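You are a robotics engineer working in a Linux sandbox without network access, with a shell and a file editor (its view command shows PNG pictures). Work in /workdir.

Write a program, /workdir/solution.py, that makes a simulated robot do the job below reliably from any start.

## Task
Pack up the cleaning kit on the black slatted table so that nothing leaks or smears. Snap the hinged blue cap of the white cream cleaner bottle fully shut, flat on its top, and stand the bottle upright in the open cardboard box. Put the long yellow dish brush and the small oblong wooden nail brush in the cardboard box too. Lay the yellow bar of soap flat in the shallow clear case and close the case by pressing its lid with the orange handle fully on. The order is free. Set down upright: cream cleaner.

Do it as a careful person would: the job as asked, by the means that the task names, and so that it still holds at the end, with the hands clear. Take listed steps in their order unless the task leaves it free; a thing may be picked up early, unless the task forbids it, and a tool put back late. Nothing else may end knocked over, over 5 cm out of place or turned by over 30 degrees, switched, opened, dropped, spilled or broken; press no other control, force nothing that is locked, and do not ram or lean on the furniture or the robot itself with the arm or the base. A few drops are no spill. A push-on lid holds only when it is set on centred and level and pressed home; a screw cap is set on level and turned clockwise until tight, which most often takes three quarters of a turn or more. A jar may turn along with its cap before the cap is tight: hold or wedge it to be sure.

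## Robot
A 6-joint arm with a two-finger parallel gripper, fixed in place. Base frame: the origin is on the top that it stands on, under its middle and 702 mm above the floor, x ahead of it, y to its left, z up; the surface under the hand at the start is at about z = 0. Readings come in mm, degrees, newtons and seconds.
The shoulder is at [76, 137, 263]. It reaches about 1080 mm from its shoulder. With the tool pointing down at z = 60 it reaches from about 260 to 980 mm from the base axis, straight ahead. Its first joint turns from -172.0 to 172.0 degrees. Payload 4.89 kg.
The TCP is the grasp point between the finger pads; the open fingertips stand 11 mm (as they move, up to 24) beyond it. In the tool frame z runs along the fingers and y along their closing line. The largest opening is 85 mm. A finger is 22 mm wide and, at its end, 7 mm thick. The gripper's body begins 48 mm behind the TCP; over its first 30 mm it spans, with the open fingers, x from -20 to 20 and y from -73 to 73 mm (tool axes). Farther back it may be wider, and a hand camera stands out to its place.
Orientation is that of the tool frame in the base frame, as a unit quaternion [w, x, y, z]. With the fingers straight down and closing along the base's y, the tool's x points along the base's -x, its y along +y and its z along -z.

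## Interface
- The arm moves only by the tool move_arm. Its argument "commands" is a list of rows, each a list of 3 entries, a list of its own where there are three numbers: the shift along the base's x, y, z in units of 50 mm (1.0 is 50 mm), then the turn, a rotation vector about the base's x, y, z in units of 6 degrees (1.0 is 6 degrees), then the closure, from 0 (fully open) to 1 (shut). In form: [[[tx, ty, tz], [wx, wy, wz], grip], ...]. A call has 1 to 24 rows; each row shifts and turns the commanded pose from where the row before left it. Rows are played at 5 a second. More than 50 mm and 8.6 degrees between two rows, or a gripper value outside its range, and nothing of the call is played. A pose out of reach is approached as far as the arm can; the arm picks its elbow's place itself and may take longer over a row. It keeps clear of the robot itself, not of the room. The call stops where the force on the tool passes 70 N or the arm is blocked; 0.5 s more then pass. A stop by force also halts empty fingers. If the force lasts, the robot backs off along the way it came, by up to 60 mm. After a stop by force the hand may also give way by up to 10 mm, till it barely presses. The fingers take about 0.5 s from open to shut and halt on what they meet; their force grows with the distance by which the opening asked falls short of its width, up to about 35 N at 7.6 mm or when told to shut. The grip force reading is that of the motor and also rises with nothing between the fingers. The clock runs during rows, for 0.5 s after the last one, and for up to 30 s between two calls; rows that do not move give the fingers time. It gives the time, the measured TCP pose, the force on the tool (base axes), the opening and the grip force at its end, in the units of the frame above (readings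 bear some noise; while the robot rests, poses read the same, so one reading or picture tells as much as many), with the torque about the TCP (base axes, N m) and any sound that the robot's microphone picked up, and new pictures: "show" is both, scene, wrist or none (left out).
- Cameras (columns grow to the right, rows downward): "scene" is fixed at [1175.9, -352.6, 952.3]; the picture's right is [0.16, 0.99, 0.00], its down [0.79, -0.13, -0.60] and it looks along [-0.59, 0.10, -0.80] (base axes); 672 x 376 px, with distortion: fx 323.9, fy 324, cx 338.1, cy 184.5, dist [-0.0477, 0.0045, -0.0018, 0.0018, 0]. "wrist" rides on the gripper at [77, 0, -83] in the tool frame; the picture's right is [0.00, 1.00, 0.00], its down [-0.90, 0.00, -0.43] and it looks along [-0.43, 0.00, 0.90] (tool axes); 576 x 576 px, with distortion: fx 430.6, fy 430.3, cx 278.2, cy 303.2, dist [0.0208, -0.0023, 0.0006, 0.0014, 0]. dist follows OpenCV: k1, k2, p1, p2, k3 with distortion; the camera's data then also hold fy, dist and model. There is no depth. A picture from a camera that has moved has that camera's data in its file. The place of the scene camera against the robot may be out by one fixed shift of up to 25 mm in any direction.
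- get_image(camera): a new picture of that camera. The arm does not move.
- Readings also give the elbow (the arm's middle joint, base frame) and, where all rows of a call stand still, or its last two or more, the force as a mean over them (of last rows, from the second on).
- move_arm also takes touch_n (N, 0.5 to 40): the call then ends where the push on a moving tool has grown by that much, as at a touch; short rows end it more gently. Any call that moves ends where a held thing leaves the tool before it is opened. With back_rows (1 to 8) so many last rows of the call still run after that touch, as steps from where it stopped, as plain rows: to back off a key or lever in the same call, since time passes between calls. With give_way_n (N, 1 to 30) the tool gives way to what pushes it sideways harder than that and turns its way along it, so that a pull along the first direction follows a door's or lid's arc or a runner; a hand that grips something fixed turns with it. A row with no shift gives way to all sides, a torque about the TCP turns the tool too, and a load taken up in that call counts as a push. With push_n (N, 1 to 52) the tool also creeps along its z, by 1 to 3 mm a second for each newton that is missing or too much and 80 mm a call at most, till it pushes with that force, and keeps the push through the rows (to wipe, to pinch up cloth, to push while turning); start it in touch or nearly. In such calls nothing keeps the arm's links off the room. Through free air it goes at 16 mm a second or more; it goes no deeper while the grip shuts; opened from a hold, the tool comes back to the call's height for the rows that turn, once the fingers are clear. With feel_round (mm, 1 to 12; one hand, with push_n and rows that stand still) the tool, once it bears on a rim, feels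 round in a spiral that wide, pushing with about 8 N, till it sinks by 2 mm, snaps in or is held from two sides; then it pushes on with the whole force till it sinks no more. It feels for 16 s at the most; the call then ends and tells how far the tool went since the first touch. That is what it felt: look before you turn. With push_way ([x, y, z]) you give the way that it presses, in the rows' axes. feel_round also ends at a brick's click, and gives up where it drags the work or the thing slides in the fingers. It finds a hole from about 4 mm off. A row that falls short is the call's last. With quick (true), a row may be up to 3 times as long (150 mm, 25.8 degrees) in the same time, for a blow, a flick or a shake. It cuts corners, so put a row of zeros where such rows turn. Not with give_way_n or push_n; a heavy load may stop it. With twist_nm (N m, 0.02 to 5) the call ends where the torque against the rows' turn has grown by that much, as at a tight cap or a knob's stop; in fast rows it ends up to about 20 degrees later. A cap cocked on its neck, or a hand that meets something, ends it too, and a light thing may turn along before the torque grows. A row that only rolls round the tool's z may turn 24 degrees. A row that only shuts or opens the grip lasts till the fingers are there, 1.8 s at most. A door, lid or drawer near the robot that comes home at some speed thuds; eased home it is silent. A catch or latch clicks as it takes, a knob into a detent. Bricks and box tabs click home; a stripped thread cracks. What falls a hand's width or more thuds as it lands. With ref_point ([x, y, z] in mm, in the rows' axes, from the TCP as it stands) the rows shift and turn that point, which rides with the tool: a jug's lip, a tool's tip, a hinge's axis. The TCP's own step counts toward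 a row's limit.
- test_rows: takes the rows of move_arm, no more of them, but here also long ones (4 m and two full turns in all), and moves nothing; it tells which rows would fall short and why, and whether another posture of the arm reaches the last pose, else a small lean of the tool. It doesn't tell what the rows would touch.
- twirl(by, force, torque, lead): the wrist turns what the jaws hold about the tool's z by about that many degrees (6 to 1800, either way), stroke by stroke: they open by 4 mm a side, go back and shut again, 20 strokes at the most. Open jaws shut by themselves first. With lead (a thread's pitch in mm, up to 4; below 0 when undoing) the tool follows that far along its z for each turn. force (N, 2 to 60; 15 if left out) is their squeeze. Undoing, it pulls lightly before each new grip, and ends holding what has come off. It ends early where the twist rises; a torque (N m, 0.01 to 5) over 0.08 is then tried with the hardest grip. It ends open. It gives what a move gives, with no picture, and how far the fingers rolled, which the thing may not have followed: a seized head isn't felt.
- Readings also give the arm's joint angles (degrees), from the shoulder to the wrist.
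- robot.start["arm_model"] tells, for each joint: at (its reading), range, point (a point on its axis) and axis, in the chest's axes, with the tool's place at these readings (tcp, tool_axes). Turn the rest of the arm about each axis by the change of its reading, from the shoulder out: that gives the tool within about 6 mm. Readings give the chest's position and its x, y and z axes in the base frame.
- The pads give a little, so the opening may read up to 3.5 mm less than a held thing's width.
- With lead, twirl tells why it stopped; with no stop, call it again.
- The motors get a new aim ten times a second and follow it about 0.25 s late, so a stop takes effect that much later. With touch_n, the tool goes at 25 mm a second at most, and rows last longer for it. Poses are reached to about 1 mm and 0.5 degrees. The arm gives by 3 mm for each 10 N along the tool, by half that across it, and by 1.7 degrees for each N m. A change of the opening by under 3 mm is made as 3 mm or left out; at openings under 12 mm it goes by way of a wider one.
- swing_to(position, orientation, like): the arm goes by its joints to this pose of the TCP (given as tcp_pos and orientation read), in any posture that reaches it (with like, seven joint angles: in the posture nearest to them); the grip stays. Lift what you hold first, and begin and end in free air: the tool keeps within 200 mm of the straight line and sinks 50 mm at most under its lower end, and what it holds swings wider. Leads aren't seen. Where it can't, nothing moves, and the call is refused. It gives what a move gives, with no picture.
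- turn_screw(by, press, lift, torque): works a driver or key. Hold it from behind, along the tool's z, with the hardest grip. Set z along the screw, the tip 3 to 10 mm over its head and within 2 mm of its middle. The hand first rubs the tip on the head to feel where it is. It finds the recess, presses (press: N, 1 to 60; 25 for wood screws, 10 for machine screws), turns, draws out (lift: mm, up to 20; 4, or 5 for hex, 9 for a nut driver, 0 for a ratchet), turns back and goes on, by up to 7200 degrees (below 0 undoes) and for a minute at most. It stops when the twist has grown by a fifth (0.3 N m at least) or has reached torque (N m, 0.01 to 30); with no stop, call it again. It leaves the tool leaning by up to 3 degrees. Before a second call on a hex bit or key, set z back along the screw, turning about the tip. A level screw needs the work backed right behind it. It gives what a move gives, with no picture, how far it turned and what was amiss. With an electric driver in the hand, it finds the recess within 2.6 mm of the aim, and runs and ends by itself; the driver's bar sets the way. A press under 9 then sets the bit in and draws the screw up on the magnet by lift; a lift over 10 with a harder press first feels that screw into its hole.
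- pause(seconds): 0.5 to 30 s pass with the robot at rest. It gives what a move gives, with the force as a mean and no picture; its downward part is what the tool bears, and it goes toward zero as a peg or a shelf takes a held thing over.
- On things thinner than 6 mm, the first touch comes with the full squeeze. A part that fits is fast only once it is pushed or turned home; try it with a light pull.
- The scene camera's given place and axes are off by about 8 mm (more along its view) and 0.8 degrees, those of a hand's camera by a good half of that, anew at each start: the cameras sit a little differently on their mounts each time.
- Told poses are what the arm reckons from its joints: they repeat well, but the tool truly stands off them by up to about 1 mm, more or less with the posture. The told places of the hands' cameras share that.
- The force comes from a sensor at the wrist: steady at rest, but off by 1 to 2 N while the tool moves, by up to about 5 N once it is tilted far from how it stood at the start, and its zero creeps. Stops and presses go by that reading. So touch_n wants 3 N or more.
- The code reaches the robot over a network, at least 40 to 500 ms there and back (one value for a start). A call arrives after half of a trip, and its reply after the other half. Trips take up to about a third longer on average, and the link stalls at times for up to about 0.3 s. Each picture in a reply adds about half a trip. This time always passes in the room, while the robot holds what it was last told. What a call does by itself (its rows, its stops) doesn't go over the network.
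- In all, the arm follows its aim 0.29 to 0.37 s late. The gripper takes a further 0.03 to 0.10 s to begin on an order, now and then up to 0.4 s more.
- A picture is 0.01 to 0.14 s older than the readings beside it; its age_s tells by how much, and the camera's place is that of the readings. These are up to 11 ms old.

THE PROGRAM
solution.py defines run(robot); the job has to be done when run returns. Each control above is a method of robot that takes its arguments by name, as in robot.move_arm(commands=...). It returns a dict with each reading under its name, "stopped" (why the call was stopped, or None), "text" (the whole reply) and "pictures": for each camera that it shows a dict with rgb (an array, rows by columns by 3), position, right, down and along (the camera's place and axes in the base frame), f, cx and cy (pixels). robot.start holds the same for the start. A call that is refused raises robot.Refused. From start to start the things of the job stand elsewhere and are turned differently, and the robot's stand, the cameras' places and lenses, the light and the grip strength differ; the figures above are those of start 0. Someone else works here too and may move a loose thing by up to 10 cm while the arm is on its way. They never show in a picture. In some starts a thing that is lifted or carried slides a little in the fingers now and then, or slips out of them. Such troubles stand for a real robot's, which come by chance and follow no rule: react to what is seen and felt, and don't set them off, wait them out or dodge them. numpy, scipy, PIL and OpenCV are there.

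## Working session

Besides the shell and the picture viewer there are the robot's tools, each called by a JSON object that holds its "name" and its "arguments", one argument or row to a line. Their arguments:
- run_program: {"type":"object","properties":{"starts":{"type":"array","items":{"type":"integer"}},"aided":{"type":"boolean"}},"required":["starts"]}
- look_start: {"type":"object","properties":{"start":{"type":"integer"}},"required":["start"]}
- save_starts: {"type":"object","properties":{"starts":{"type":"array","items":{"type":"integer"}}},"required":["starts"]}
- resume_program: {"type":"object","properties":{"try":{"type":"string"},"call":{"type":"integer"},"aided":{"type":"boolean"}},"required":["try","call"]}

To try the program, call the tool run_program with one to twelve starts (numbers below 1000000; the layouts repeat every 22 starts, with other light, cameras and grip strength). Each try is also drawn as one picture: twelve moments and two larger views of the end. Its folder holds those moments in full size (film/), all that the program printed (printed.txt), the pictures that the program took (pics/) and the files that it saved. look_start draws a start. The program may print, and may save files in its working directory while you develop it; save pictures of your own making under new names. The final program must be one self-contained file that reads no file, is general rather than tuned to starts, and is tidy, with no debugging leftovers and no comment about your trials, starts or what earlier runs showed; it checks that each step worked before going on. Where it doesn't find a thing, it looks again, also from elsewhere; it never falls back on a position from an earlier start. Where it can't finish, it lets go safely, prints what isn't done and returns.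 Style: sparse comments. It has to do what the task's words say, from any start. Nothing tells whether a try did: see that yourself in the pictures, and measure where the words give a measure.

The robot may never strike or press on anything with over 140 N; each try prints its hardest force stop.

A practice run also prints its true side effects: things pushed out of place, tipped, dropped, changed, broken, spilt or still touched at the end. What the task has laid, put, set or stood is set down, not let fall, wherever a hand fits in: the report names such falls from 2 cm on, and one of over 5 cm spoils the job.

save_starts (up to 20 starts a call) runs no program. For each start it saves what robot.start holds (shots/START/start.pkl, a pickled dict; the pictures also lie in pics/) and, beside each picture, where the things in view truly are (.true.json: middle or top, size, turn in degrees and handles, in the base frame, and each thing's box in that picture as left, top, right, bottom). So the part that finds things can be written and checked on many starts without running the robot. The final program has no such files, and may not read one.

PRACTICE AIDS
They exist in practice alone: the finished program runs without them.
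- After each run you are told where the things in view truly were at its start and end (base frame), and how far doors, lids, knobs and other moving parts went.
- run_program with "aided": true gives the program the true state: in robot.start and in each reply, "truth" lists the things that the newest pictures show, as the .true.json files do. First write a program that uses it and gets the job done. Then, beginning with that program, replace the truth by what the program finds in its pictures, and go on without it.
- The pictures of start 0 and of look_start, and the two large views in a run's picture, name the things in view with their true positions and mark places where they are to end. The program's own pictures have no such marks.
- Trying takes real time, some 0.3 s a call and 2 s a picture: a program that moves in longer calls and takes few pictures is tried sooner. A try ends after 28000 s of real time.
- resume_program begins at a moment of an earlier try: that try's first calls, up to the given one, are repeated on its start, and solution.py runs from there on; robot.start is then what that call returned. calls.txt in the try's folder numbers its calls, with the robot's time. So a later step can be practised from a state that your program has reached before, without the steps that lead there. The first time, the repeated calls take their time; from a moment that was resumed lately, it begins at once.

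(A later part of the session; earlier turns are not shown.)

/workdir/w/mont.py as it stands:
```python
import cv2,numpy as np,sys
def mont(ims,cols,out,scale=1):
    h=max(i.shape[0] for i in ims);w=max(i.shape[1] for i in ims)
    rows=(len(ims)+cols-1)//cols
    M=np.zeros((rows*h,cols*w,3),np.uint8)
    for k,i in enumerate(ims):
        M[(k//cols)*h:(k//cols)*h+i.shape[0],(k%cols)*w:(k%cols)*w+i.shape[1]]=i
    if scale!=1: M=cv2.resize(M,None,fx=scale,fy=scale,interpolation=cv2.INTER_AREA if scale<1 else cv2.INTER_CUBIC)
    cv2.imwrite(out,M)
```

View /workdir/w/mw0.png

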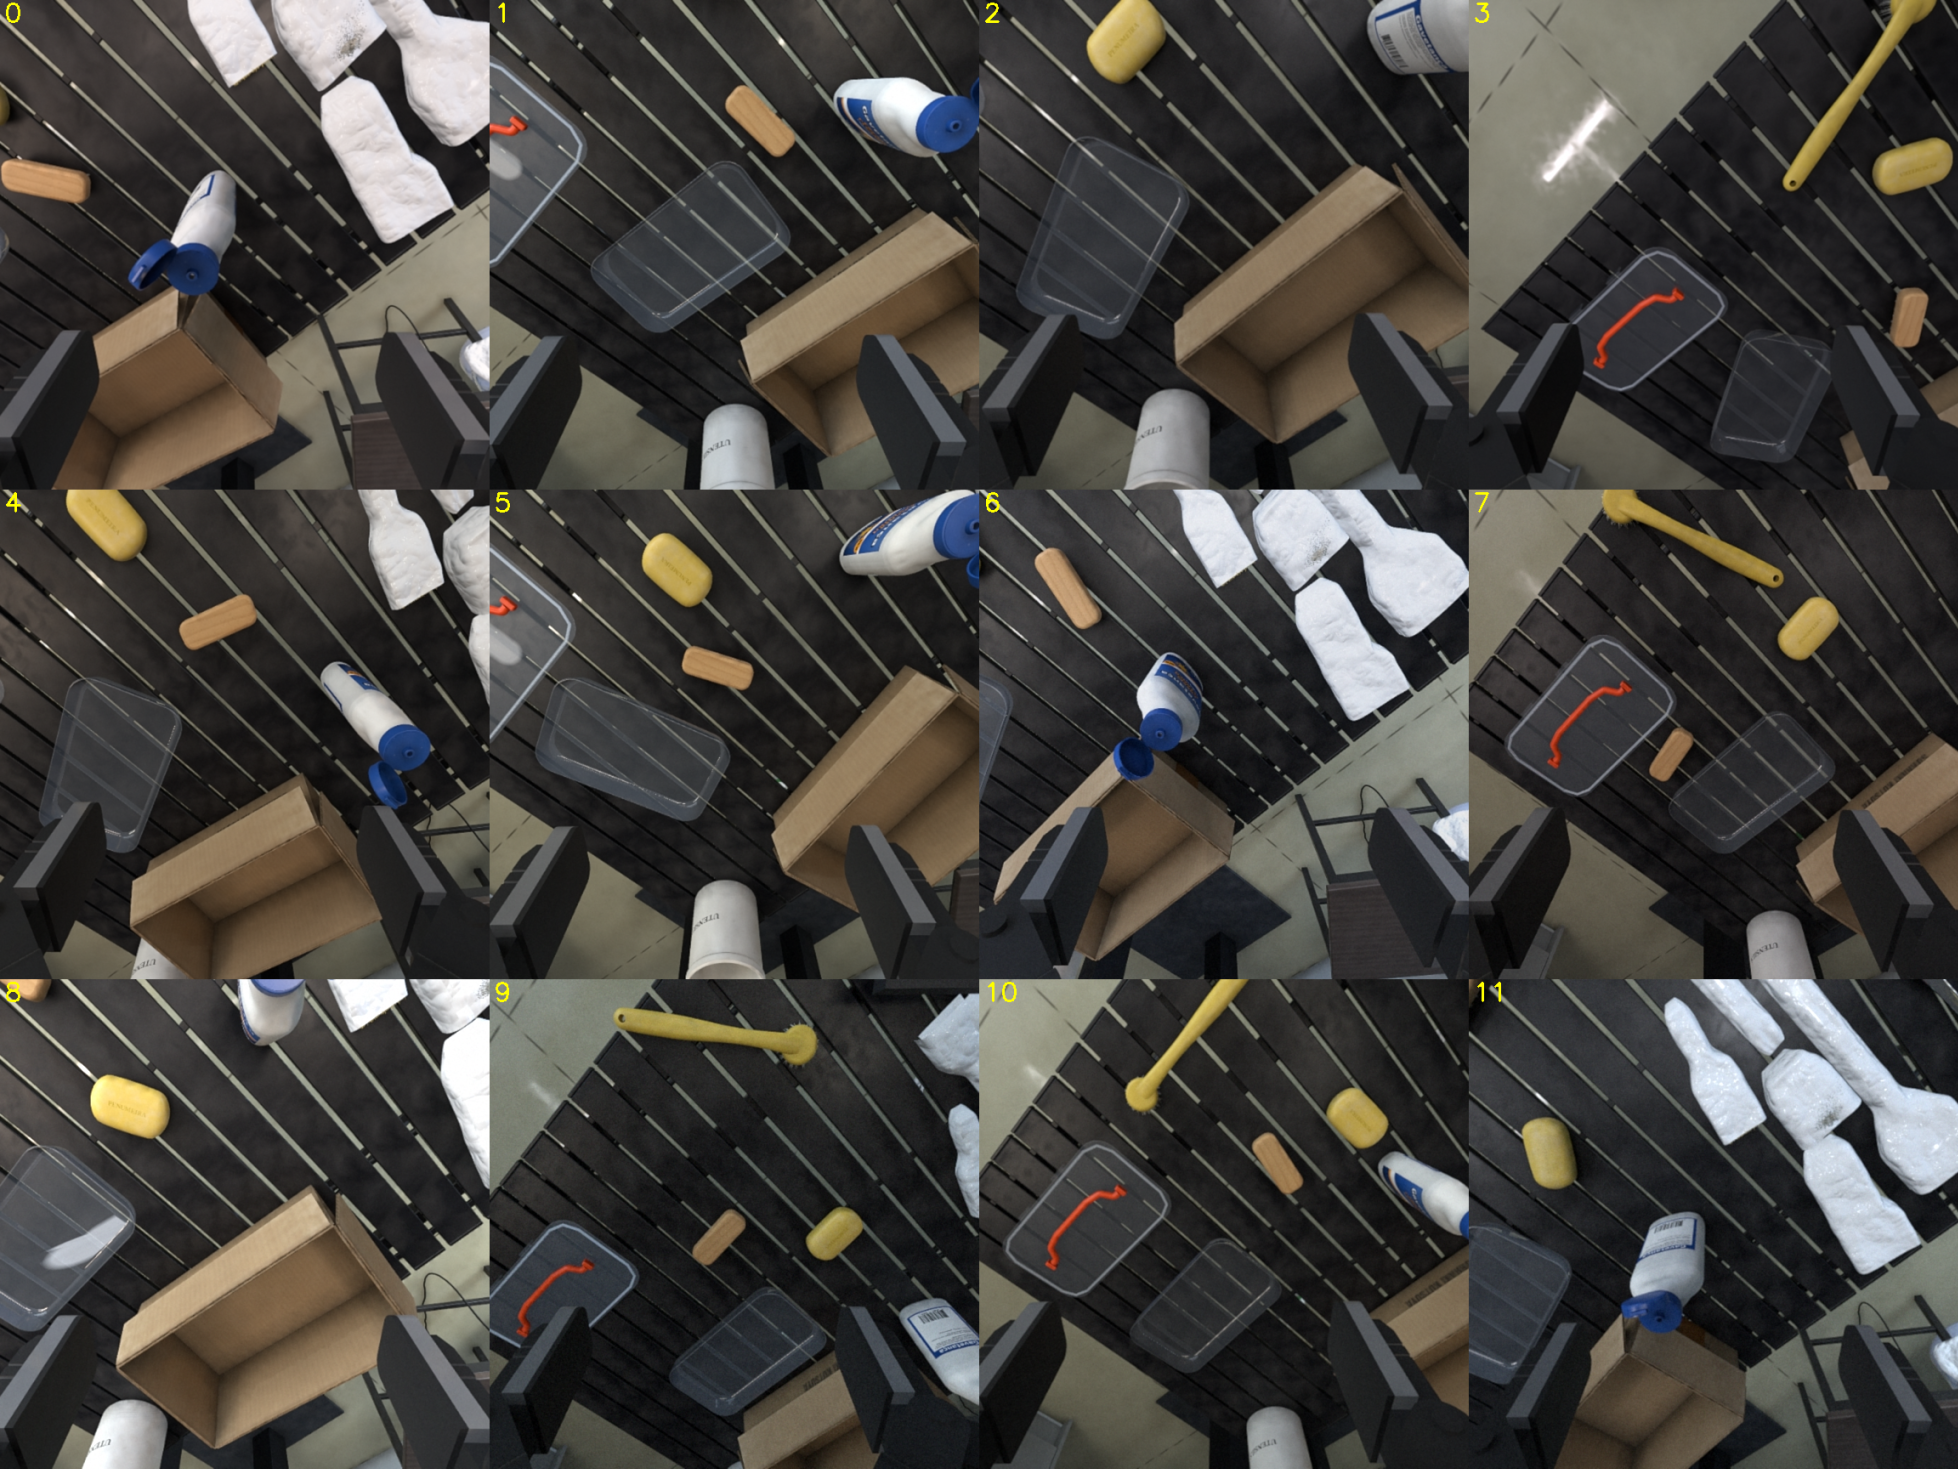

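```bash
cd /workdir; cat > w/lib0.py <<'E'
import math, pickle
import numpy as np, cv2
from scipy.spatial.transform import Rotation as Rot

def unit(v):
    v=np.asarray(v,float); return v/np.linalg.norm(v)
def quat_R(q): return Rot.from_quat([q[1],q[2],q[3],q[0]]).as_matrix()
def R_quat(R):
    x,y,z,w=Rot.from_matrix(R).as_quat(); return [float(w),float(x),float(y),float(z)]
def Rz(d): return Rot.from_euler('z',d,degrees=True).as_matrix()
def Ry(d): return Rot.from_euler('y',d,degrees=True).as_matrix()
def Rx(d): return Rot.from_euler('x',d,degrees=True).as_matrix()
DOWN=np.diag([-1.,1,-1])
def tool(yaw,pitch=0): return Rz(yaw)@Ry(pitch)@DOWN
CAM=np.array([77.,0,-83]); ALONG=unit([-0.43,0,0.9])
class Arm:
    def __init__(s,robot):
        s.r=robot; s.grip=0.0; s.take(robot.start); s.log=[]
    def take(s,r):
        s.last=r; s.p=np.array(r['tcp_pos'],float); s.R=quat_R(r['orientation']); return r
    def rows(s,p,R,step=45,turn=8,grip=None):
        g=s.grip if grip is None else grip
        d=np.asarray(p,float)-s.p; w=np.degrees(Rot.from_matrix(R@s.R.T).as_rotvec())
        n=max(1,math.ceil(np.linalg.norm(d)/step),math.ceil(np.linalg.norm(w)/turn))
        return [[list(map(float,d/n/50)),list(map(float,w/n/6)),float(g)] for _ in range(n)]
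    def go(s,p,R=None,step=45,turn=8,show=None,**kw):
        R=s.R if R is None else R
        rows=s.rows(p,R,step,turn)
        while rows:
            a=dict(kw)
            if show and len(rows)<=24: a['show']=show
            r=s.take(s.r.move_arm(commands=rows[:24],**a)); rows=rows[24:]
            if r['stopped']: print('STOP',r['stopped']); break
        return r
    def hand(s,g,**kw):
        s.grip=g
        return s.take(s.r.move_arm(commands=[[[0,0,0],[0,0,0],g]]*2,**kw))
    def look(s,at,dist,yaw,pitch=25.5,show='wrist'):
        R=tool(yaw,pitch); c=np.asarray(at,float)-R@ALONG*dist
        s.go(c-R@CAM,R)
        r=s.take(s.r.move_arm(commands=[[[0,0,0],[0,0,0],s.grip]],show=show))
        s.log.append(r); return r
def truth(r,name):
    for t in r.get('truth',[]):
        if t['name']==name and 'centre' in t: return t
E
cat w/lib0.py > solution.py; cat >> solution.py <<'E'
def run(robot):
    a=Arm(robot)
    print(robot.start['truth'])
    print([x for x in dir(robot) if not x.startswith('_')])
    def L(at,d,yaw,pitch=25.5,show='wrist'):
        r=a.look(at,d,yaw,pitch,show); print(len(a.log),r['text']); print([t for t in r['truth'] if 'case' in t['name']])
    L([530,-200,0],650,-30)
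    L([565,-581,0],400,-45)
    L([565,-581,0],260,-45)
    L([565,-581,0],300,-45,-15)
    L([565,-581,0],300,45,-15)
    L([565,-581,0],300,-135,-15)
    L([652,-345,0],400,-40)
    L([652,-345,0],260,-40)
    L([652,-345,0],300,-40,-10)
    L([549,49,207],350,-35)
    L([549,49,207],200,-35)
    L([549,49,207],220,-35,-30)
    L([549,49,207],220,-125,-30)
    L([821,-47,0],550,0,10)
    L([522,-141,0],450,0,10)
    L([188,-303,0],350,-60,15)
    pickle.dump(a.log,open('log.pkl','wb'))
E
```

```text
(no output)
```

{"name": "run_program", "arguments": {
  "starts": [0],
  "aided": true
}}

```text
start 0: the program ran to its end; ended at 60 s after 32 calls; force stops 0; side effects: none; picture: runs/003_start0/film.png
truly, at the start (base frame, mm): cream cleaner flip lid middle [532.0, 24.0, 224.0], turned to 110.0 degrees (shut 0.0, open 150.0); cream cleaner middle [549.0, 49.0, 103.0], turned 145.0 degrees; carton top [820.0, -50.0, 6.0], turned 125.0 degrees; dish brush middle [188.0, -303.0, 20.0], turned 16.0 degrees; dispatch carton middle [821.0, -47.0, 65.0], turned 125.0 degrees; nail brush middle [522.0, -141.0, 17.0], turned -102.0 degrees; bar of soap middle [438.0, -217.0, 15.0], turned 94.0 degrees; clear case top [652.0, -345.0, 4.0], turned 140.0 degrees; clear case middle [652.0, -345.0, 17.0], turned 140.0 degrees; laundry brush middle [363.0, 167.0, 36.0], turned 50.0 degrees; laundry brush sleeve middle [362.0, 165.0, 16.0]; flat brush middle [340.0, 57.0, 13.0], turned 34.0 degrees; flat brush sleeve middle [338.0, 55.0, 8.0]; shoe brush sleeve middle [498.0, 249.0, 12.0]; ladle sleeve middle [334.0, 231.0, 9.0]
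truly, at the end (base frame, mm): cream cleaner flip lid middle [532.0, 24.0, 224.0], turned to 110.0 degrees (shut 0.0, open 150.0); cream cleaner middle [549.0, 49.0, 103.0], turned 145.0 degrees; carton top [820.0, -50.0, 6.0], turned 125.0 degrees; dish brush middle [188.0, -303.0, 20.0], turned 16.0 degrees; dispatch carton middle [821.0, -47.0, 65.0], turned 125.0 degrees; nail brush middle [522.0, -141.0, 17.0], turned -102.0 degrees; bar of soap middle [438.0, -217.0, 15.0], turned 94.0 degrees; clear case top [652.0, -345.0, 4.0], turned 140.0 degrees; clear case middle [652.0, -345.0, 17.0], turned 140.0 degrees; sauce ladle sleeve middle [236.0, 45.0, 7.0]
truly, parts that move: cream cleaner flip lid turns from 0 (shut) to 150 (open) degrees: 110 at the start, 110 to 110 on the way, 110 at the end; case handle turns from 0 (shut) to 180 (open) degrees: -0 at the start, -0 to -0 on the way, -0 at the end
7, 136.3]
elbow: [210.8, 25.0, 660.2]
joints allow a turn about the tool's z of: [30.0, -310.0]
chest position: [0.0, -0.0, 263.0]
chest axes: [[1.0, 0.0, 0.0], [0.0, 1.0, 0.0], [0.0, 0.0, 1.0]]
[{'name': 'clear case', 'top': [652.0, -345.0, 4.0], 'size': [249.0, 139.0], 'yaw': 140.0}, {'name': 'clear case', 'centre': [652.0, -345.0, 17.0], 'size': [265.0, 155.0, 34.0], 'yaw': 140.0, 'tilt': 0, 'foot_top_z': [0.0, 34.0]}]
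14 time_s: 53.5
tcp_pos: [734.5, -46.4, 433.7]
orientation: [-0.084, 0.002, 0.996, 0.001]
wrist_force: [-0.1, 0.4, 0.0]
mean force: [-0.11, 0.55, -0.04]
ft_torque: [-0.05, 0.01, 0.0]
opening: 85.3
grasp_force: 0.0
joint angles: [-14.6, 30.8, 0.0, 50.2, 71.7, 92.3, -14.2]
elbow: [273.2, -48.2, 628.0]
joints allow a turn about the tool's z of: [190.0, -160.0]
chest position: [0.0, -0.0, 263.0]
chest axes: [[1.0, 0.0, 0.0], [0.0, 1.0, 0.0], [0.0, 0.0, 1.0]]
[{'name': 'clear case', 'top': [652.0, -345.0, 4.0], 'size': [249.0, 139.0], 'yaw': 140.0}, {'name': 'clear case', 'centre': [652.0, -345.0, 17.0], 'size': [265.0, 155.0, 34.0], 'yaw': 140.0, 'tilt': 0, 'foot_top_z': [0.0, 34.0]}]
15 time_s: 56.6
tcp_pos: [463.3, -141.4, 339.1]
orientation: [-0.089, -0.001, 0.996, -0.002]
wrist_force: [0.5, 0.2, 0.0]
mean force: [0.45, 0.09, -0.02]
ft_torque: [-0.03, 0.08, -0.01]
opening: 85.3
grasp_force: 0.0
joint angles: [-34.1, -4.2, 0.0, 108.2, 95.7, 95.8, -33.8]
elbow: [37.8, 23.0, 687.1]
joints allow a turn about the tool's z of: [210.0, -140.0]
chest position: [0.0, -0.0, 263.0]
chest axes: [[1.0, 0.0, 0.0], [0.0, 1.0, 0.0], [0.0, 0.0, 1.0]]
[{'name': 'clear case', 'top': [652.0, -345.0, 4.0], 'size': [249.0, 139.0], 'yaw': 140.0}, {'name': 'clear case', 'centre': [652.0, -345.0, 17.0], 'size': [265.0, 155.0, 34.0], 'yaw': 140.0, 'tilt': 0, 'foot_top_z': [0.0, 34.0]}]
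16 time_s: 60.0
tcp_pos: [182.2, -293.2, 243.8]
orientation: [-0.111, 0.495, 0.86, 0.066]
wrist_force: [-0.1, 0.5, -0.1]
mean force: [-0.1, 0.57, -0.12]
ft_torque: [-0.07, 0.01, 0.01]
opening: 85.3
grasp_force: 0.0
joint angles: [-87.0, -12.5, 0.0, 129.4, 103.5, 96.5, -26.4]
elbow: [61.9, 93.1, 678.0]
joints allow a turn about the tool's z of: [200.0, -140.0]
chest position: [0.0, -0.0, 263.0]
chest axes: [[1.0, 0.0, 0.0], [0.0, 1.0, 0.0], [0.0, 0.0, 1.0]]
[{'name': 'clear case', 'top': [652.0, -345.0, 4.0], 'size': [249.0, 139.0], 'yaw': 140.0}, {'name': 'clear case', 'centre': [652.0, -345.0, 17.0], 'size': [265.0, 155.0, 34.0], 'yaw': 140.0, 'tilt': 0, 'foot_top_z': [0.0, 34.0]}]
```

```bash
cd /workdir; ls -R runs | head -70; cat runs/003_start0/calls.txt | cut -c1-200 | head; head -c 5000 runs/003_start0/printed.txt | tail -c 2500; python3 - <<'E'
import sys,glob;sys.path.insert(0,'w')
from mont import *
fs=sorted(glob.glob('runs/003_start0/pics/*wrist.png'))
print(fs)
ims=[cv2.imread(f) for f in fs]
mont(ims[1:7],3,'w/a.png');mont(ims[7:13],3,'w/b.png');mont(ims[13:],3,'w/c.png')
E
```

```text
runs:
003_start0

runs/003_start0:
calls.txt
film
film.png
log.pkl
pics
printed.txt
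solution.py

runs/003_start0/film:
00_0s.png
01_5s.png
02_11s.png
03_19s.png
04_28s.png
05_34s.png
06_34s.png
07_40s.png
08_47s.png
09_52s.png
10_59s.png
11_60s.png

runs/003_start0/pics:
000_scene.json
000_scene.png
000_wrist.json
000_wrist.png
002_wrist.json
002_wrist.png
005_wrist.json
005_wrist.png
008_wrist.json
008_wrist.png
010_wrist.json
010_wrist.png
013_wrist.json
013_wrist.png
015_wrist.json
015_wrist.png
018_wrist.json
018_wrist.png
020_wrist.json
020_wrist.png
023_wrist.json
023_wrist.png
025_wrist.json
025_wrist.png
028_wrist.json
028_wrist.png
030_wrist.json
030_wrist.png
033_wrist.json
033_wrist.png
036_wrist.json
036_wrist.png
038_wrist.json
038_wrist.png
041_wrist.json
041_wrist.png
1 3.3 s move_arm
2 5.3 s move_arm
3 8.2 s move_arm
4 9.1 s move_arm
5 11.1 s move_arm
6 12.2 s move_arm
7 14.4 s move_arm
8 15.3 s move_arm
9 18.5 s move_arm
10 19.5 s move_arm
.8, 0.0, 40.4, 40.6, 92.7, -5.9]
elbow: [213.1, -105.1, 646.1]
joints allow a turn about the tool's z of: [180.0, -170.0]
chest position: [0.0, -0.0, 263.0]
chest axes: [[1.0, 0.0, 0.0], [0.0, 1.0, 0.0], [0.0, 0.0, 1.0]]
[{'name': 'clear case', 'top': [652.0, -345.0, 4.0], 'size': [249.0, 139.0], 'yaw': 140.0}, {'name': 'clear case', 'centre': [652.0, -345.0, 17.0], 'size': [265.0, 155.0, 34.0], 'yaw': 140.0, 'tilt': 0, 'foot_top_z': [0.0, 34.0]}]
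2 time_s: 9.1
tcp_pos: [581.4, -532.6, 336.7]
orientation: [-0.201, 0.35, 0.912, 0.078]
wrist_force: [0.4, 1.3, -0.4]
mean force: [0.4, 1.24, -0.46]
ft_torque: [-0.16, 0.11, 0.08]
opening: 85.3
grasp_force: 0.1
joint angles: [-54.3, 65.3, 0.0, 1.1, 42.0, 95.1, -11.1]
elbow: [291.1, -308.9, 441.1]
joints allow a turn about the tool's z of: [180.0, -160.0]
chest position: [0.0, -0.0, 263.0]
chest axes: [[1.0, 0.0, 0.0], [0.0, 1.0, 0.0], [0.0, 0.0, 1.0]]
[{'name': 'clear case', 'top': [652.0, -345.0, 4.0], 'size': [249.0, 139.0], 'yaw': 140.0}, {'name': 'clear case', 'centre': [652.0, -345.0, 17.0], 'size': [265.0, 155.0, 34.0], 'yaw': 140.0, 'tilt': 0, 'foot_top_z': [0.0, 34.0]}, {'name': 'case handle', 'centre': [555.0, -591.0, 15.0], 'handles': [[549.0, -597.0, 16.0]], 'moves': 'turns', 'axis': [-0.71, 0.71, 0.0], 'pivot': [567.0, -579.0, 14.0], 'now': -0.0, 'shut_open': [0.0, 180.0]}, {'name': 'clear case lid', 'centre': [565.0, -580.0, 7.0], 'size': [274.0, 168.0, 26.0], 'yaw': -45.0, 'tilt': 4, 'foot_top_z': [-13.0, 26.0]}]
3 time_s: 12.2
tcp_pos: [587.3, -603.0, 151.3]
orientation: [-0.202, 0.375, 0.901, 0.083]
wrist_force: [0.3, 1.2, -0.3]
mean force: [0.51, 1.13, -0.28]
ft_torque: [-0.14, 0.1, 0.07]
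opening: 85.3
grasp_force: 0.0
joint angles: [-56.9, 78.9, 0.0, 1.1, 55.3, 95.1, -10.6]
elbow: [294.0, -346.2, 345.1]
joints allow a turn about the tool's z of: [0.0, 0.0]
chest position: [0.0, -0.0, 263.0]
chest axes: [[1.0, 0.0, 0.0], [0.0, 1.0, 0.0], [0.0, 0.0, 1.0]]
[{'name': 'clear case', 'top': [652.0, -345.0, 4.0], 'size': [249.0, 139.0], 'yaw': 140.0}, {'name': 'clear case', 'centre': [652.0, -345.0, 17.0], 'size': [265.0, 155.0, 34.0], 'yaw': 140.0, 'tilt': 0, 'foot_top_z': [0.0, 34.0]}, {'name': 'case handle', 'centre': [555.0, -591.0, 15.0], 'handles': [[549.0, -597.0, 16.0]], 'moves': 'turns', 'axis': [-0.71, 0.71, 0.0], 'pivot': [567.0, -579.0, 14.0], 'now': -0.0, 'shut_open': [0.0, 180.0]}, {'name': 'clear case lid', 'centre': [565.0, -580.0, 7.0], 'size': [274.0, 168.0, 26.0], 'yaw': -45.0, 'tilt'['runs/003_start0/pics/000_wrist.png', 'runs/003_start0/pics/002_wrist.png', 'runs/003_start0/pics/005_wrist.png', 'runs/003_start0/pics/008_wrist.png', 'runs/003_start0/pics/010_wrist.png', 'runs/003_start0/pics/013_wrist.png', 'runs/003_start0/pics/015_wrist.png', 'runs/003_start0/pics/018_wrist.png', 'runs/003_start0/pics/020_wrist.png', 'runs/003_start0/pics/023_wrist.png', 'runs/003_start0/pics/025_wrist.png', 'runs/003_start0/pics/028_wrist.png', 'runs/003_start0/pics/030_wrist.png', 'runs/003_start0/pics/033_wrist.png', 'runs/003_start0/pics/036_wrist.png', 'runs/003_start0/pics/038_wrist.png', 'runs/003_start0/pics/041_wrist.png']
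```

View /workdir/w/a.png

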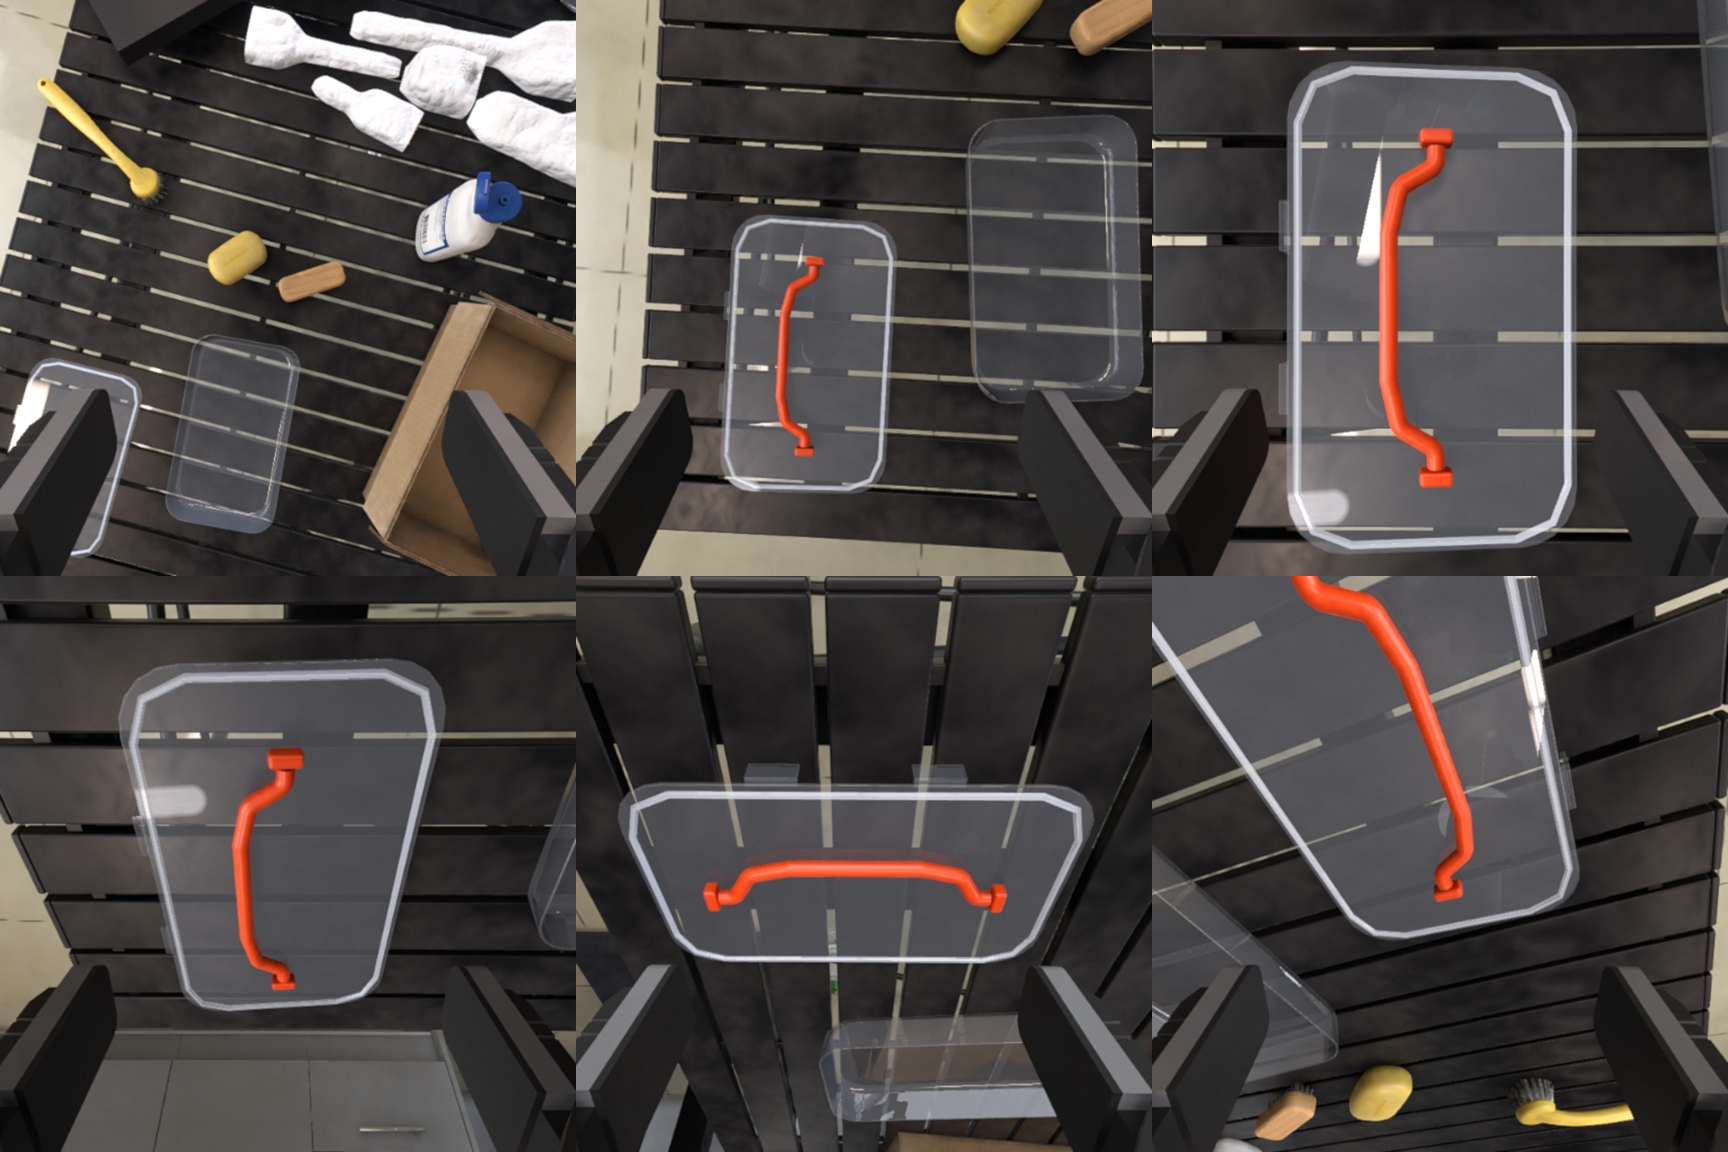

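View /workdir/w/b.png

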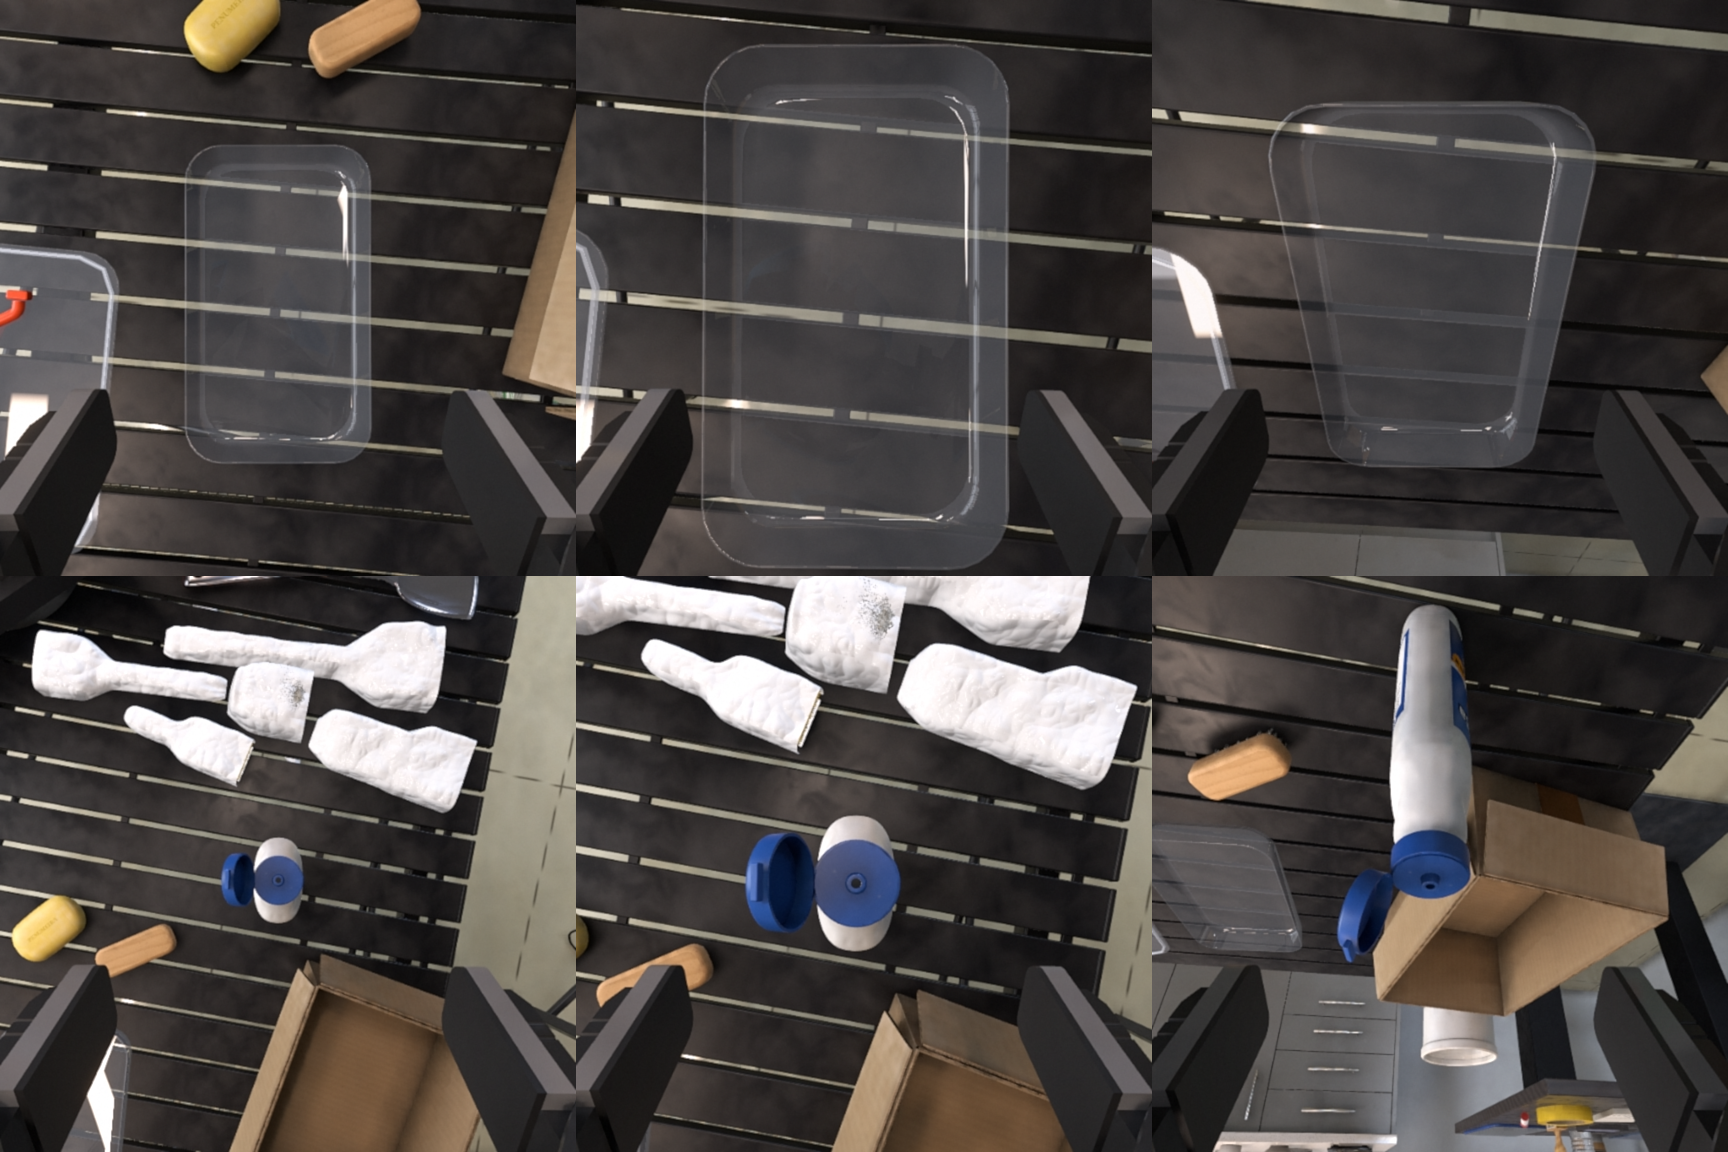

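View /workdir/runs/003_start0/film.png

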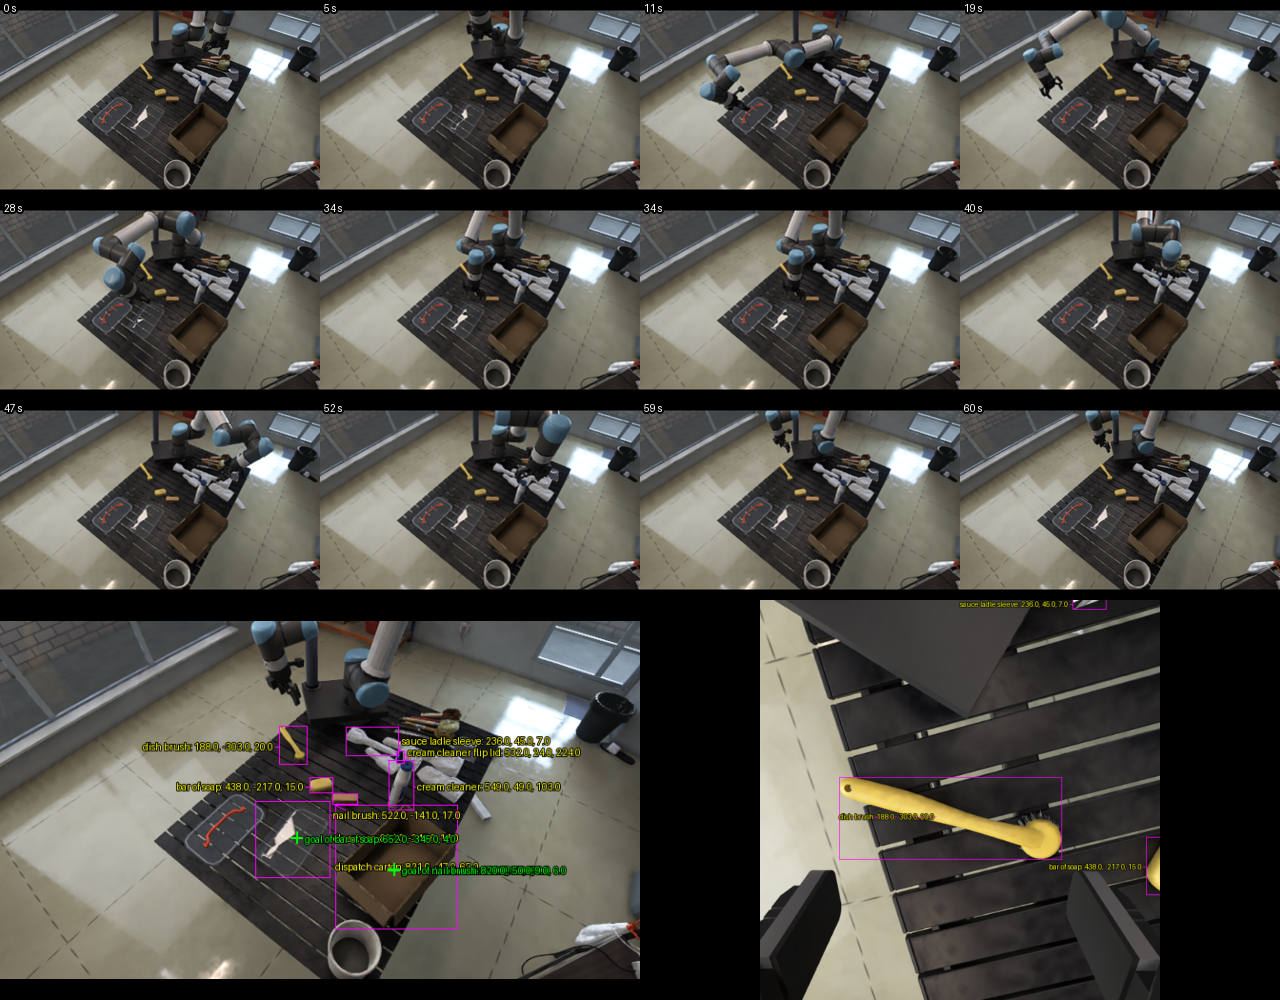

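```bash
cd /workdir; cat >> w/lib0.py <<'E'
def brief(r,tag=''):
    extra=[l for l in r['text'].split('\n') if not l.startswith(('time_s','tcp_pos','orientation','wrist_force','ft_torque','opening','grasp_force','joint','elbow','chest','mean force'))]
    print(tag,r['time_s'],r['tcp_pos'],'F',r['wrist_force'],'T',r['ft_torque'],'op',r['opening'],r['grasp_force'],'STOP' if r['stopped'] else '',r['stopped'] or '',extra)
E
cat w/lib0.py > solution.py; cat >> solution.py <<'E'
def run(robot):
    a=Arm(robot)
    b=truth(robot.start,'cream cleaner'); l=truth(robot.start,'cream cleaner flip lid')
    a.go([400,-380,380],tool(0)); a.go([400,-380,60])
    for g in (0,0.3,0.55,0.8,1):
        brief(a.hand(g),'grip %s'%g)
        a.go([400,-380,32])
        r=a.go([400,-380,0],step=2,touch_n=4); brief(r,'touch')
        a.go([400,-380,50])
    print(r)
    a.go([400,-380,330])
    piv=np.array(l['pivot']); c=np.array(b['centre']); u=unit([c[0]-piv[0],c[1]-piv[1],0]); Z=np.array([0,0,1.])
    yaw=math.degrees(math.atan2(u[1],u[0]))-90
    R=tool(yaw)
    def at(th,rad=34):
        t=math.radians(th)
        d=rad*math.cos(t)-8.6*math.sin(t); h=rad*math.sin(t)+8.6*math.cos(t)
        return piv+u*(d-7)+Z*(h+24)
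    p0=at(110)-u*15
    a.go([p0[0],p0[1],330],R); a.go(p0)
    def rep(tag):
        r=robot.get_image(camera='wrist')
        print(tag,[(t['name'],t['centre'],t.get('now'),t.get('tilt')) for t in r['truth'] if 'cream' in t['name']])
    rep('start')
    for th in (100,80,60,40,20,10):
        brief(a.go(at(th),step=3),'th %d'%th); rep(th)
    a.go(a.p+[0,0,40]); rep('released')
    p=piv+u*24
    a.go([p[0],p[1],a.p[2]])
    for f in (5,10,10,10):
        brief(a.go([p[0],p[1],a.p[2]-48 if f==5 else a.p[2]-10],step=2,touch_n=f),'press'); rep(f)
    a.go(a.p+[0,0,60]); rep('released')
E
```

```text
(no output)
```

{"name": "run_program", "arguments": {
  "starts": [0],
  "aided": true
}}

```text
start 0: the program ran to its end; ended at 65 s after 51 calls; force stops 0; side effects: none; picture: runs/004_start0/film.png
truly, at the start (base frame, mm): cream cleaner flip lid middle [532.0, 24.0, 224.0], turned to 110.0 degrees (shut 0.0, open 150.0); cream cleaner middle [549.0, 49.0, 103.0], turned 145.0 degrees; carton top [820.0, -50.0, 6.0], turned 125.0 degrees; dish brush middle [188.0, -303.0, 20.0], turned 16.0 degrees; dispatch carton middle [821.0, -47.0, 65.0], turned 125.0 degrees; nail brush middle [522.0, -141.0, 17.0], turned -102.0 degrees; bar of soap middle [438.0, -217.0, 15.0], turned 94.0 degrees; clear case top [652.0, -345.0, 4.0], turned 140.0 degrees; clear case middle [652.0, -345.0, 17.0], turned 140.0 degrees; laundry brush middle [363.0, 167.0, 36.0], turned 50.0 degrees; laundry brush sleeve middle [362.0, 165.0, 16.0]; flat brush middle [340.0, 57.0, 13.0], turned 34.0 degrees; flat brush sleeve middle [338.0, 55.0, 8.0]; shoe brush sleeve middle [498.0, 249.0, 12.0]; ladle sleeve middle [334.0, 231.0, 9.0]
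truly, at the end (base frame, mm): cream cleaner flip lid middle [549.0, 49.0, 212.0], turned to 5.2 degrees (shut 0.0, open 150.0); cream cleaner middle [549.0, 49.0, 103.0], turned 145.0 degrees; carton top [820.0, -50.0, 6.0], turned 125.0 degrees; dish brush middle [188.0, -303.0, 20.0], turned 16.0 degrees; dispatch carton middle [821.0, -47.0, 65.0], turned 125.0 degrees; nail brush middle [522.0, -141.0, 17.0], turned -102.0 degrees; bar of soap middle [438.0, -217.0, 15.0], turned 94.0 degrees; clear case top [652.0, -345.0, 4.0], turned 140.0 degrees; clear case middle [652.0, -345.0, 17.0], turned 140.0 degrees; laundry brush middle [363.0, 167.0, 36.0], turned 50.0 degrees; flat brush middle [340.0, 57.0, 13.0], turned 34.0 degrees; shoe brush sleeve middle [498.0, 249.0, 12.0]; laundry brush sleeve middle [362.0, 165.0, 16.0]; flat brush sleeve middle [338.0, 55.0, 8.0]; ladle sleeve middle [334.0, 231.0, 9.0]; sauce ladle sleeve middle [236.0, 45.0, 7.0]
truly, parts that move: cream cleaner flip lid turns from 0 (shut) to 150 (open) degrees: 110 at the start, 4.9 to 110 on the way, 5.2 at the end; case handle turns from 0 (shut) to 180 (open) degrees: -0 at the start, -0 to -0 on the way, -0 at the end
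 the force on the tool changed by as much as was asked; the commanded pose now lies on the row's line, as far along as the tool got ["stopped in row 24: the force on the tool changed by as much as was asked; the commanded pose now lies on the row's line, as far along as the tool got"]
5 [('cream cleaner flip lid', [549.0, 49.0, 212.0], 5.1, None), ('cream cleaner', [549.0, 49.0, 103.0], None, 0)]
STOP stopped in row 5: the force on the tool changed by as much as was asked; the commanded pose now lies on the row's line, as far along as the tool got
press 60.5 [552.5, 52.7, 241.2] F [-1.1, 0.0, 3.0] T [0.04, 0.01, 0.0] op 0.0 26.3 STOP stopped in row 5: the force on the tool changed by as much as was asked; the commanded pose now lies on the row's line, as far along as the tool got ["stopped in row 5: the force on the tool changed by as much as was asked; the commanded pose now lies on the row's line, as far along as the tool got"]
10 [('cream cleaner flip lid', [550.0, 49.0, 212.0], 4.9, None), ('cream cleaner', [550.0, 49.0, 103.0], None, 0)]
STOP stopped in row 5: the force on the tool changed by as much as was asked; the commanded pose now lies on the row's line, as far along as the tool got
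press 62.3 [552.2, 52.6, 241.1] F [-0.9, -0.5, 2.6] T [0.06, 0.0, 0.0] op 0.0 25.9 STOP stopped in row 5: the force on the tool changed by as much as was asked; the commanded pose now lies on the row's line, as far along as the tool got ["stopped in row 5: the force on the tool changed by as much as was asked; the commanded pose now lies on the row's line, as far along as the tool got"]
10 [('cream cleaner flip lid', [549.0, 49.0, 212.0], 4.9, None), ('cream cleaner', [549.0, 49.0, 103.0], None, 0)]
STOP stopped in row 5: the force on the tool changed by as much as was asked; the commanded pose now lies on the row's line, as far along as the tool got
press 64.0 [552.4, 52.8, 241.1] F [-1.3, 0.0, 2.8] T [0.01, -0.05, 0.01] op 0.0 26.5 STOP stopped in row 5: the force on the tool changed by as much as was asked; the commanded pose now lies on the row's line, as far along as the tool got ["stopped in row 5: the force on the tool changed by as much as was asked; the commanded pose now lies on the row's line, as far along as the tool got"]
10 [('cream cleaner flip lid', [550.0, 49.0, 212.0], 4.9, None), ('cream cleaner', [550.0, 49.0, 103.0], None, 0)]
released [('cream cleaner flip lid', [549.0, 49.0, 212.0], 5.2, None), ('cream cleaner', [549.0, 49.0, 103.0], None, 0)]
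```

```bash
cd /workdir; cut -c1-700 runs/004_start0/printed.txt | sed 's/STOP stopped in row.*//' | grep -v '^$'
```

```text
grip 0 6.6 [400.2, -379.3, 59.8] F [0.0, 0.0, 0.0] T [0.02, 0.02, 0.03] op 85.3 0.0   []
touch 11.0 [400.6, -379.9, 10.9] F [0.0, 0.1, 1.1] T [-0.01, -0.02, 0.02] op 85.3 0.0 
grip 0.3 13.3 [399.6, -379.9, 50.2] F [0.1, 0.1, -0.7] T [0.0, 0.03, 0.01] op 60.1 0.2   []
touch 16.6 [400.5, -380.6, 19.0] F [0.0, -0.1, 0.8] T [0.02, 0.0, 0.01] op 60.1 0.1 
grip 0.55 19.0 [399.7, -379.6, 50.0] F [-0.1, 0.1, -0.1] T [0.01, 0.0, 0.01] op 37.9 0.1   []
touch 21.9 [399.8, -379.5, 22.7] F [-0.2, -0.6, 1.0] T [0.09, -0.03, -0.01] op 37.9 0.2 
grip 0.8 24.2 [400.5, -380.4, 50.1] F [-0.2, -0.1, -0.6] T [0.03, -0.02, 0.0] op 17.2 0.1   []
touch 27.0 [399.5, -380.4, 24.4] F [-0.2, -0.2, 0.7] T [0.05, -0.01, 0.02] op 17.2 0.0 
grip 1 29.5 [400.2, -380.0, 49.6] F [0.0, -0.6, -0.1] T [0.1, -0.01, 0.01] op 0.0 26.4   []
touch 32.4 [400.0, -380.0, 24.0] F [-0.1, 0.1, 0.7] T [-0.02, -0.02, 0.02] op 0.0 26.3 
{'stopped': "stopped in row 7: the force on the tool changed by as much as was asked; the commanded pose now lies on the row's line, as far along as the tool got", 'text': "time_s: 32.4\ntcp_pos: [400.0, -380.0, 24.0]\norientation: [0.0, 0.0, 1.0, 0.0]\nwrist_force: [-0.1, 0.1, 0.7]\nft_torque: [-0.02, -0.02, 0.02]\nopening: 0.0\ngrasp_force: 26.3\njoint angles: [-63.4, 32.4, 0.0, 122.8, 155.2, 90.0, -63.4]\nelbow: [168.1, -200.0, 621.9]\njoints allow a turn about the tool's z of: [230.0, -110.0]\nchest position: [0.0, -0.0, 263.0]\nchest axes: [[1.0, 0.0, 0.0], [0.0, 1.0, 0.0], [0.0, 0.0, 1.0]]\nstopped in row 7: the force on the tool changed by as much as was asked; the commanded pose now 
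start [('cream cleaner flip lid', [532.0, 24.0, 224.0], 110.0, None), ('cream cleaner', [549.0, 49.0, 103.0], None, 0)]
th 100 42.0 [525.9, 15.4, 263.3] F [-1.2, -0.2, 1.7] T [0.04, -0.02, 0.02] op 0.0 26.1   []
100 [('cream cleaner flip lid', [535.0, 28.0, 226.0], 97.6, None), ('cream cleaner', [550.0, 49.0, 103.0], None, 0)]
th 80 43.9 [532.1, 24.9, 265.6] F [-0.2, -0.8, 1.6] T [0.04, -0.1, 0.01] op 0.0 26.0   []
80 [('cream cleaner flip lid', [538.0, 32.0, 227.0], 80.9, None), ('cream cleaner', [549.0, 49.0, 103.0], None, 0)]
th 60 45.8 [540.0, 34.8, 264.4] F [-0.2, -0.6, 0.0] T [0.08, -0.03, 0.02] op 0.0 26.2   []
60 [('cream cleaner flip lid', [541.0, 38.0, 226.0], 62.0, None), ('cream cleaner', [549.0, 49.0, 103.0], None, 0)]
th 40 47.5 [545.6, 44.2, 259.5] F [-0.3, -0.6, 0.5] T [0.06, -0.03, 0.0] op 0.0 26.2   []
40 [('cream cleaner flip lid', [545.0, 43.0, 223.0], 42.8, None), ('cream cleaner', [549.0, 49.0, 103.0], None, 0)]
th 20 49.4 [550.5, 51.2, 250.7] F [0.1, -0.2, 0.5] T [0.03, 0.02, 0.01] op 0.0 25.8   []
20 [('cream cleaner flip lid', [548.0, 47.0, 218.0], 22.3, None), ('cream cleaner', [549.0, 49.0, 103.0], None, 0)]
th 10 50.9 [551.8, 53.5, 245.0] F [-0.1, -0.2, 0.4] T [0.03, 0.0, -0.01] op 0.0 26.5   []
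10 [('cream cleaner flip lid', [549.0, 48.0, 214.0], 11.2, None), ('cream cleaner', [549.0, 49.0, 103.0], None, 0)]
released [('cream cleaner flip lid', [549.0, 48.0, 214.0], 11.2, None), ('cream cleaner', [549.0, 49.0, 103.0], None, 0)]
press 58.8 [552.2, 52.5, 241.3] F [-0.4, -0.3, 1.9] T [0.04, -0.01, 0.01] op 0.0 26.1 
5 [('cream cleaner flip lid', [549.0, 49.0, 212.0], 5.1, None), ('cream cleaner', [549.0, 49.0, 103.0], None, 0)]
press 60.5 [552.5, 52.7, 241.2] F [-1.1, 0.0, 3.0] T [0.04, 0.01, 0.0] op 0.0 26.3 
10 [('cream cleaner flip lid', [550.0, 49.0, 212.0], 4.9, None), ('cream cleaner', [550.0, 49.0, 103.0], None, 0)]
press 62.3 [552.2, 52.6, 241.1] F [-0.9, -0.5, 2.6] T [0.06, 0.0, 0.0] op 0.0 25.9 
10 [('cream cleaner flip lid', [549.0, 49.0, 212.0], 4.9, None), ('cream cleaner', [549.0, 49.0, 103.0], None, 0)]
press 64.0 [552.4, 52.8, 241.1] F [-1.3, 0.0, 2.8] T [0.01, -0.05, 0.01] op 0.0 26.5 
10 [('cream cleaner flip lid', [550.0, 49.0, 212.0], 4.9, None), ('cream cleaner', [550.0, 49.0, 103.0], None, 0)]
released [('cream cleaner flip lid', [549.0, 49.0, 212.0], 5.2, None), ('cream cleaner', [549.0, 49.0, 103.0], None, 0)]
```

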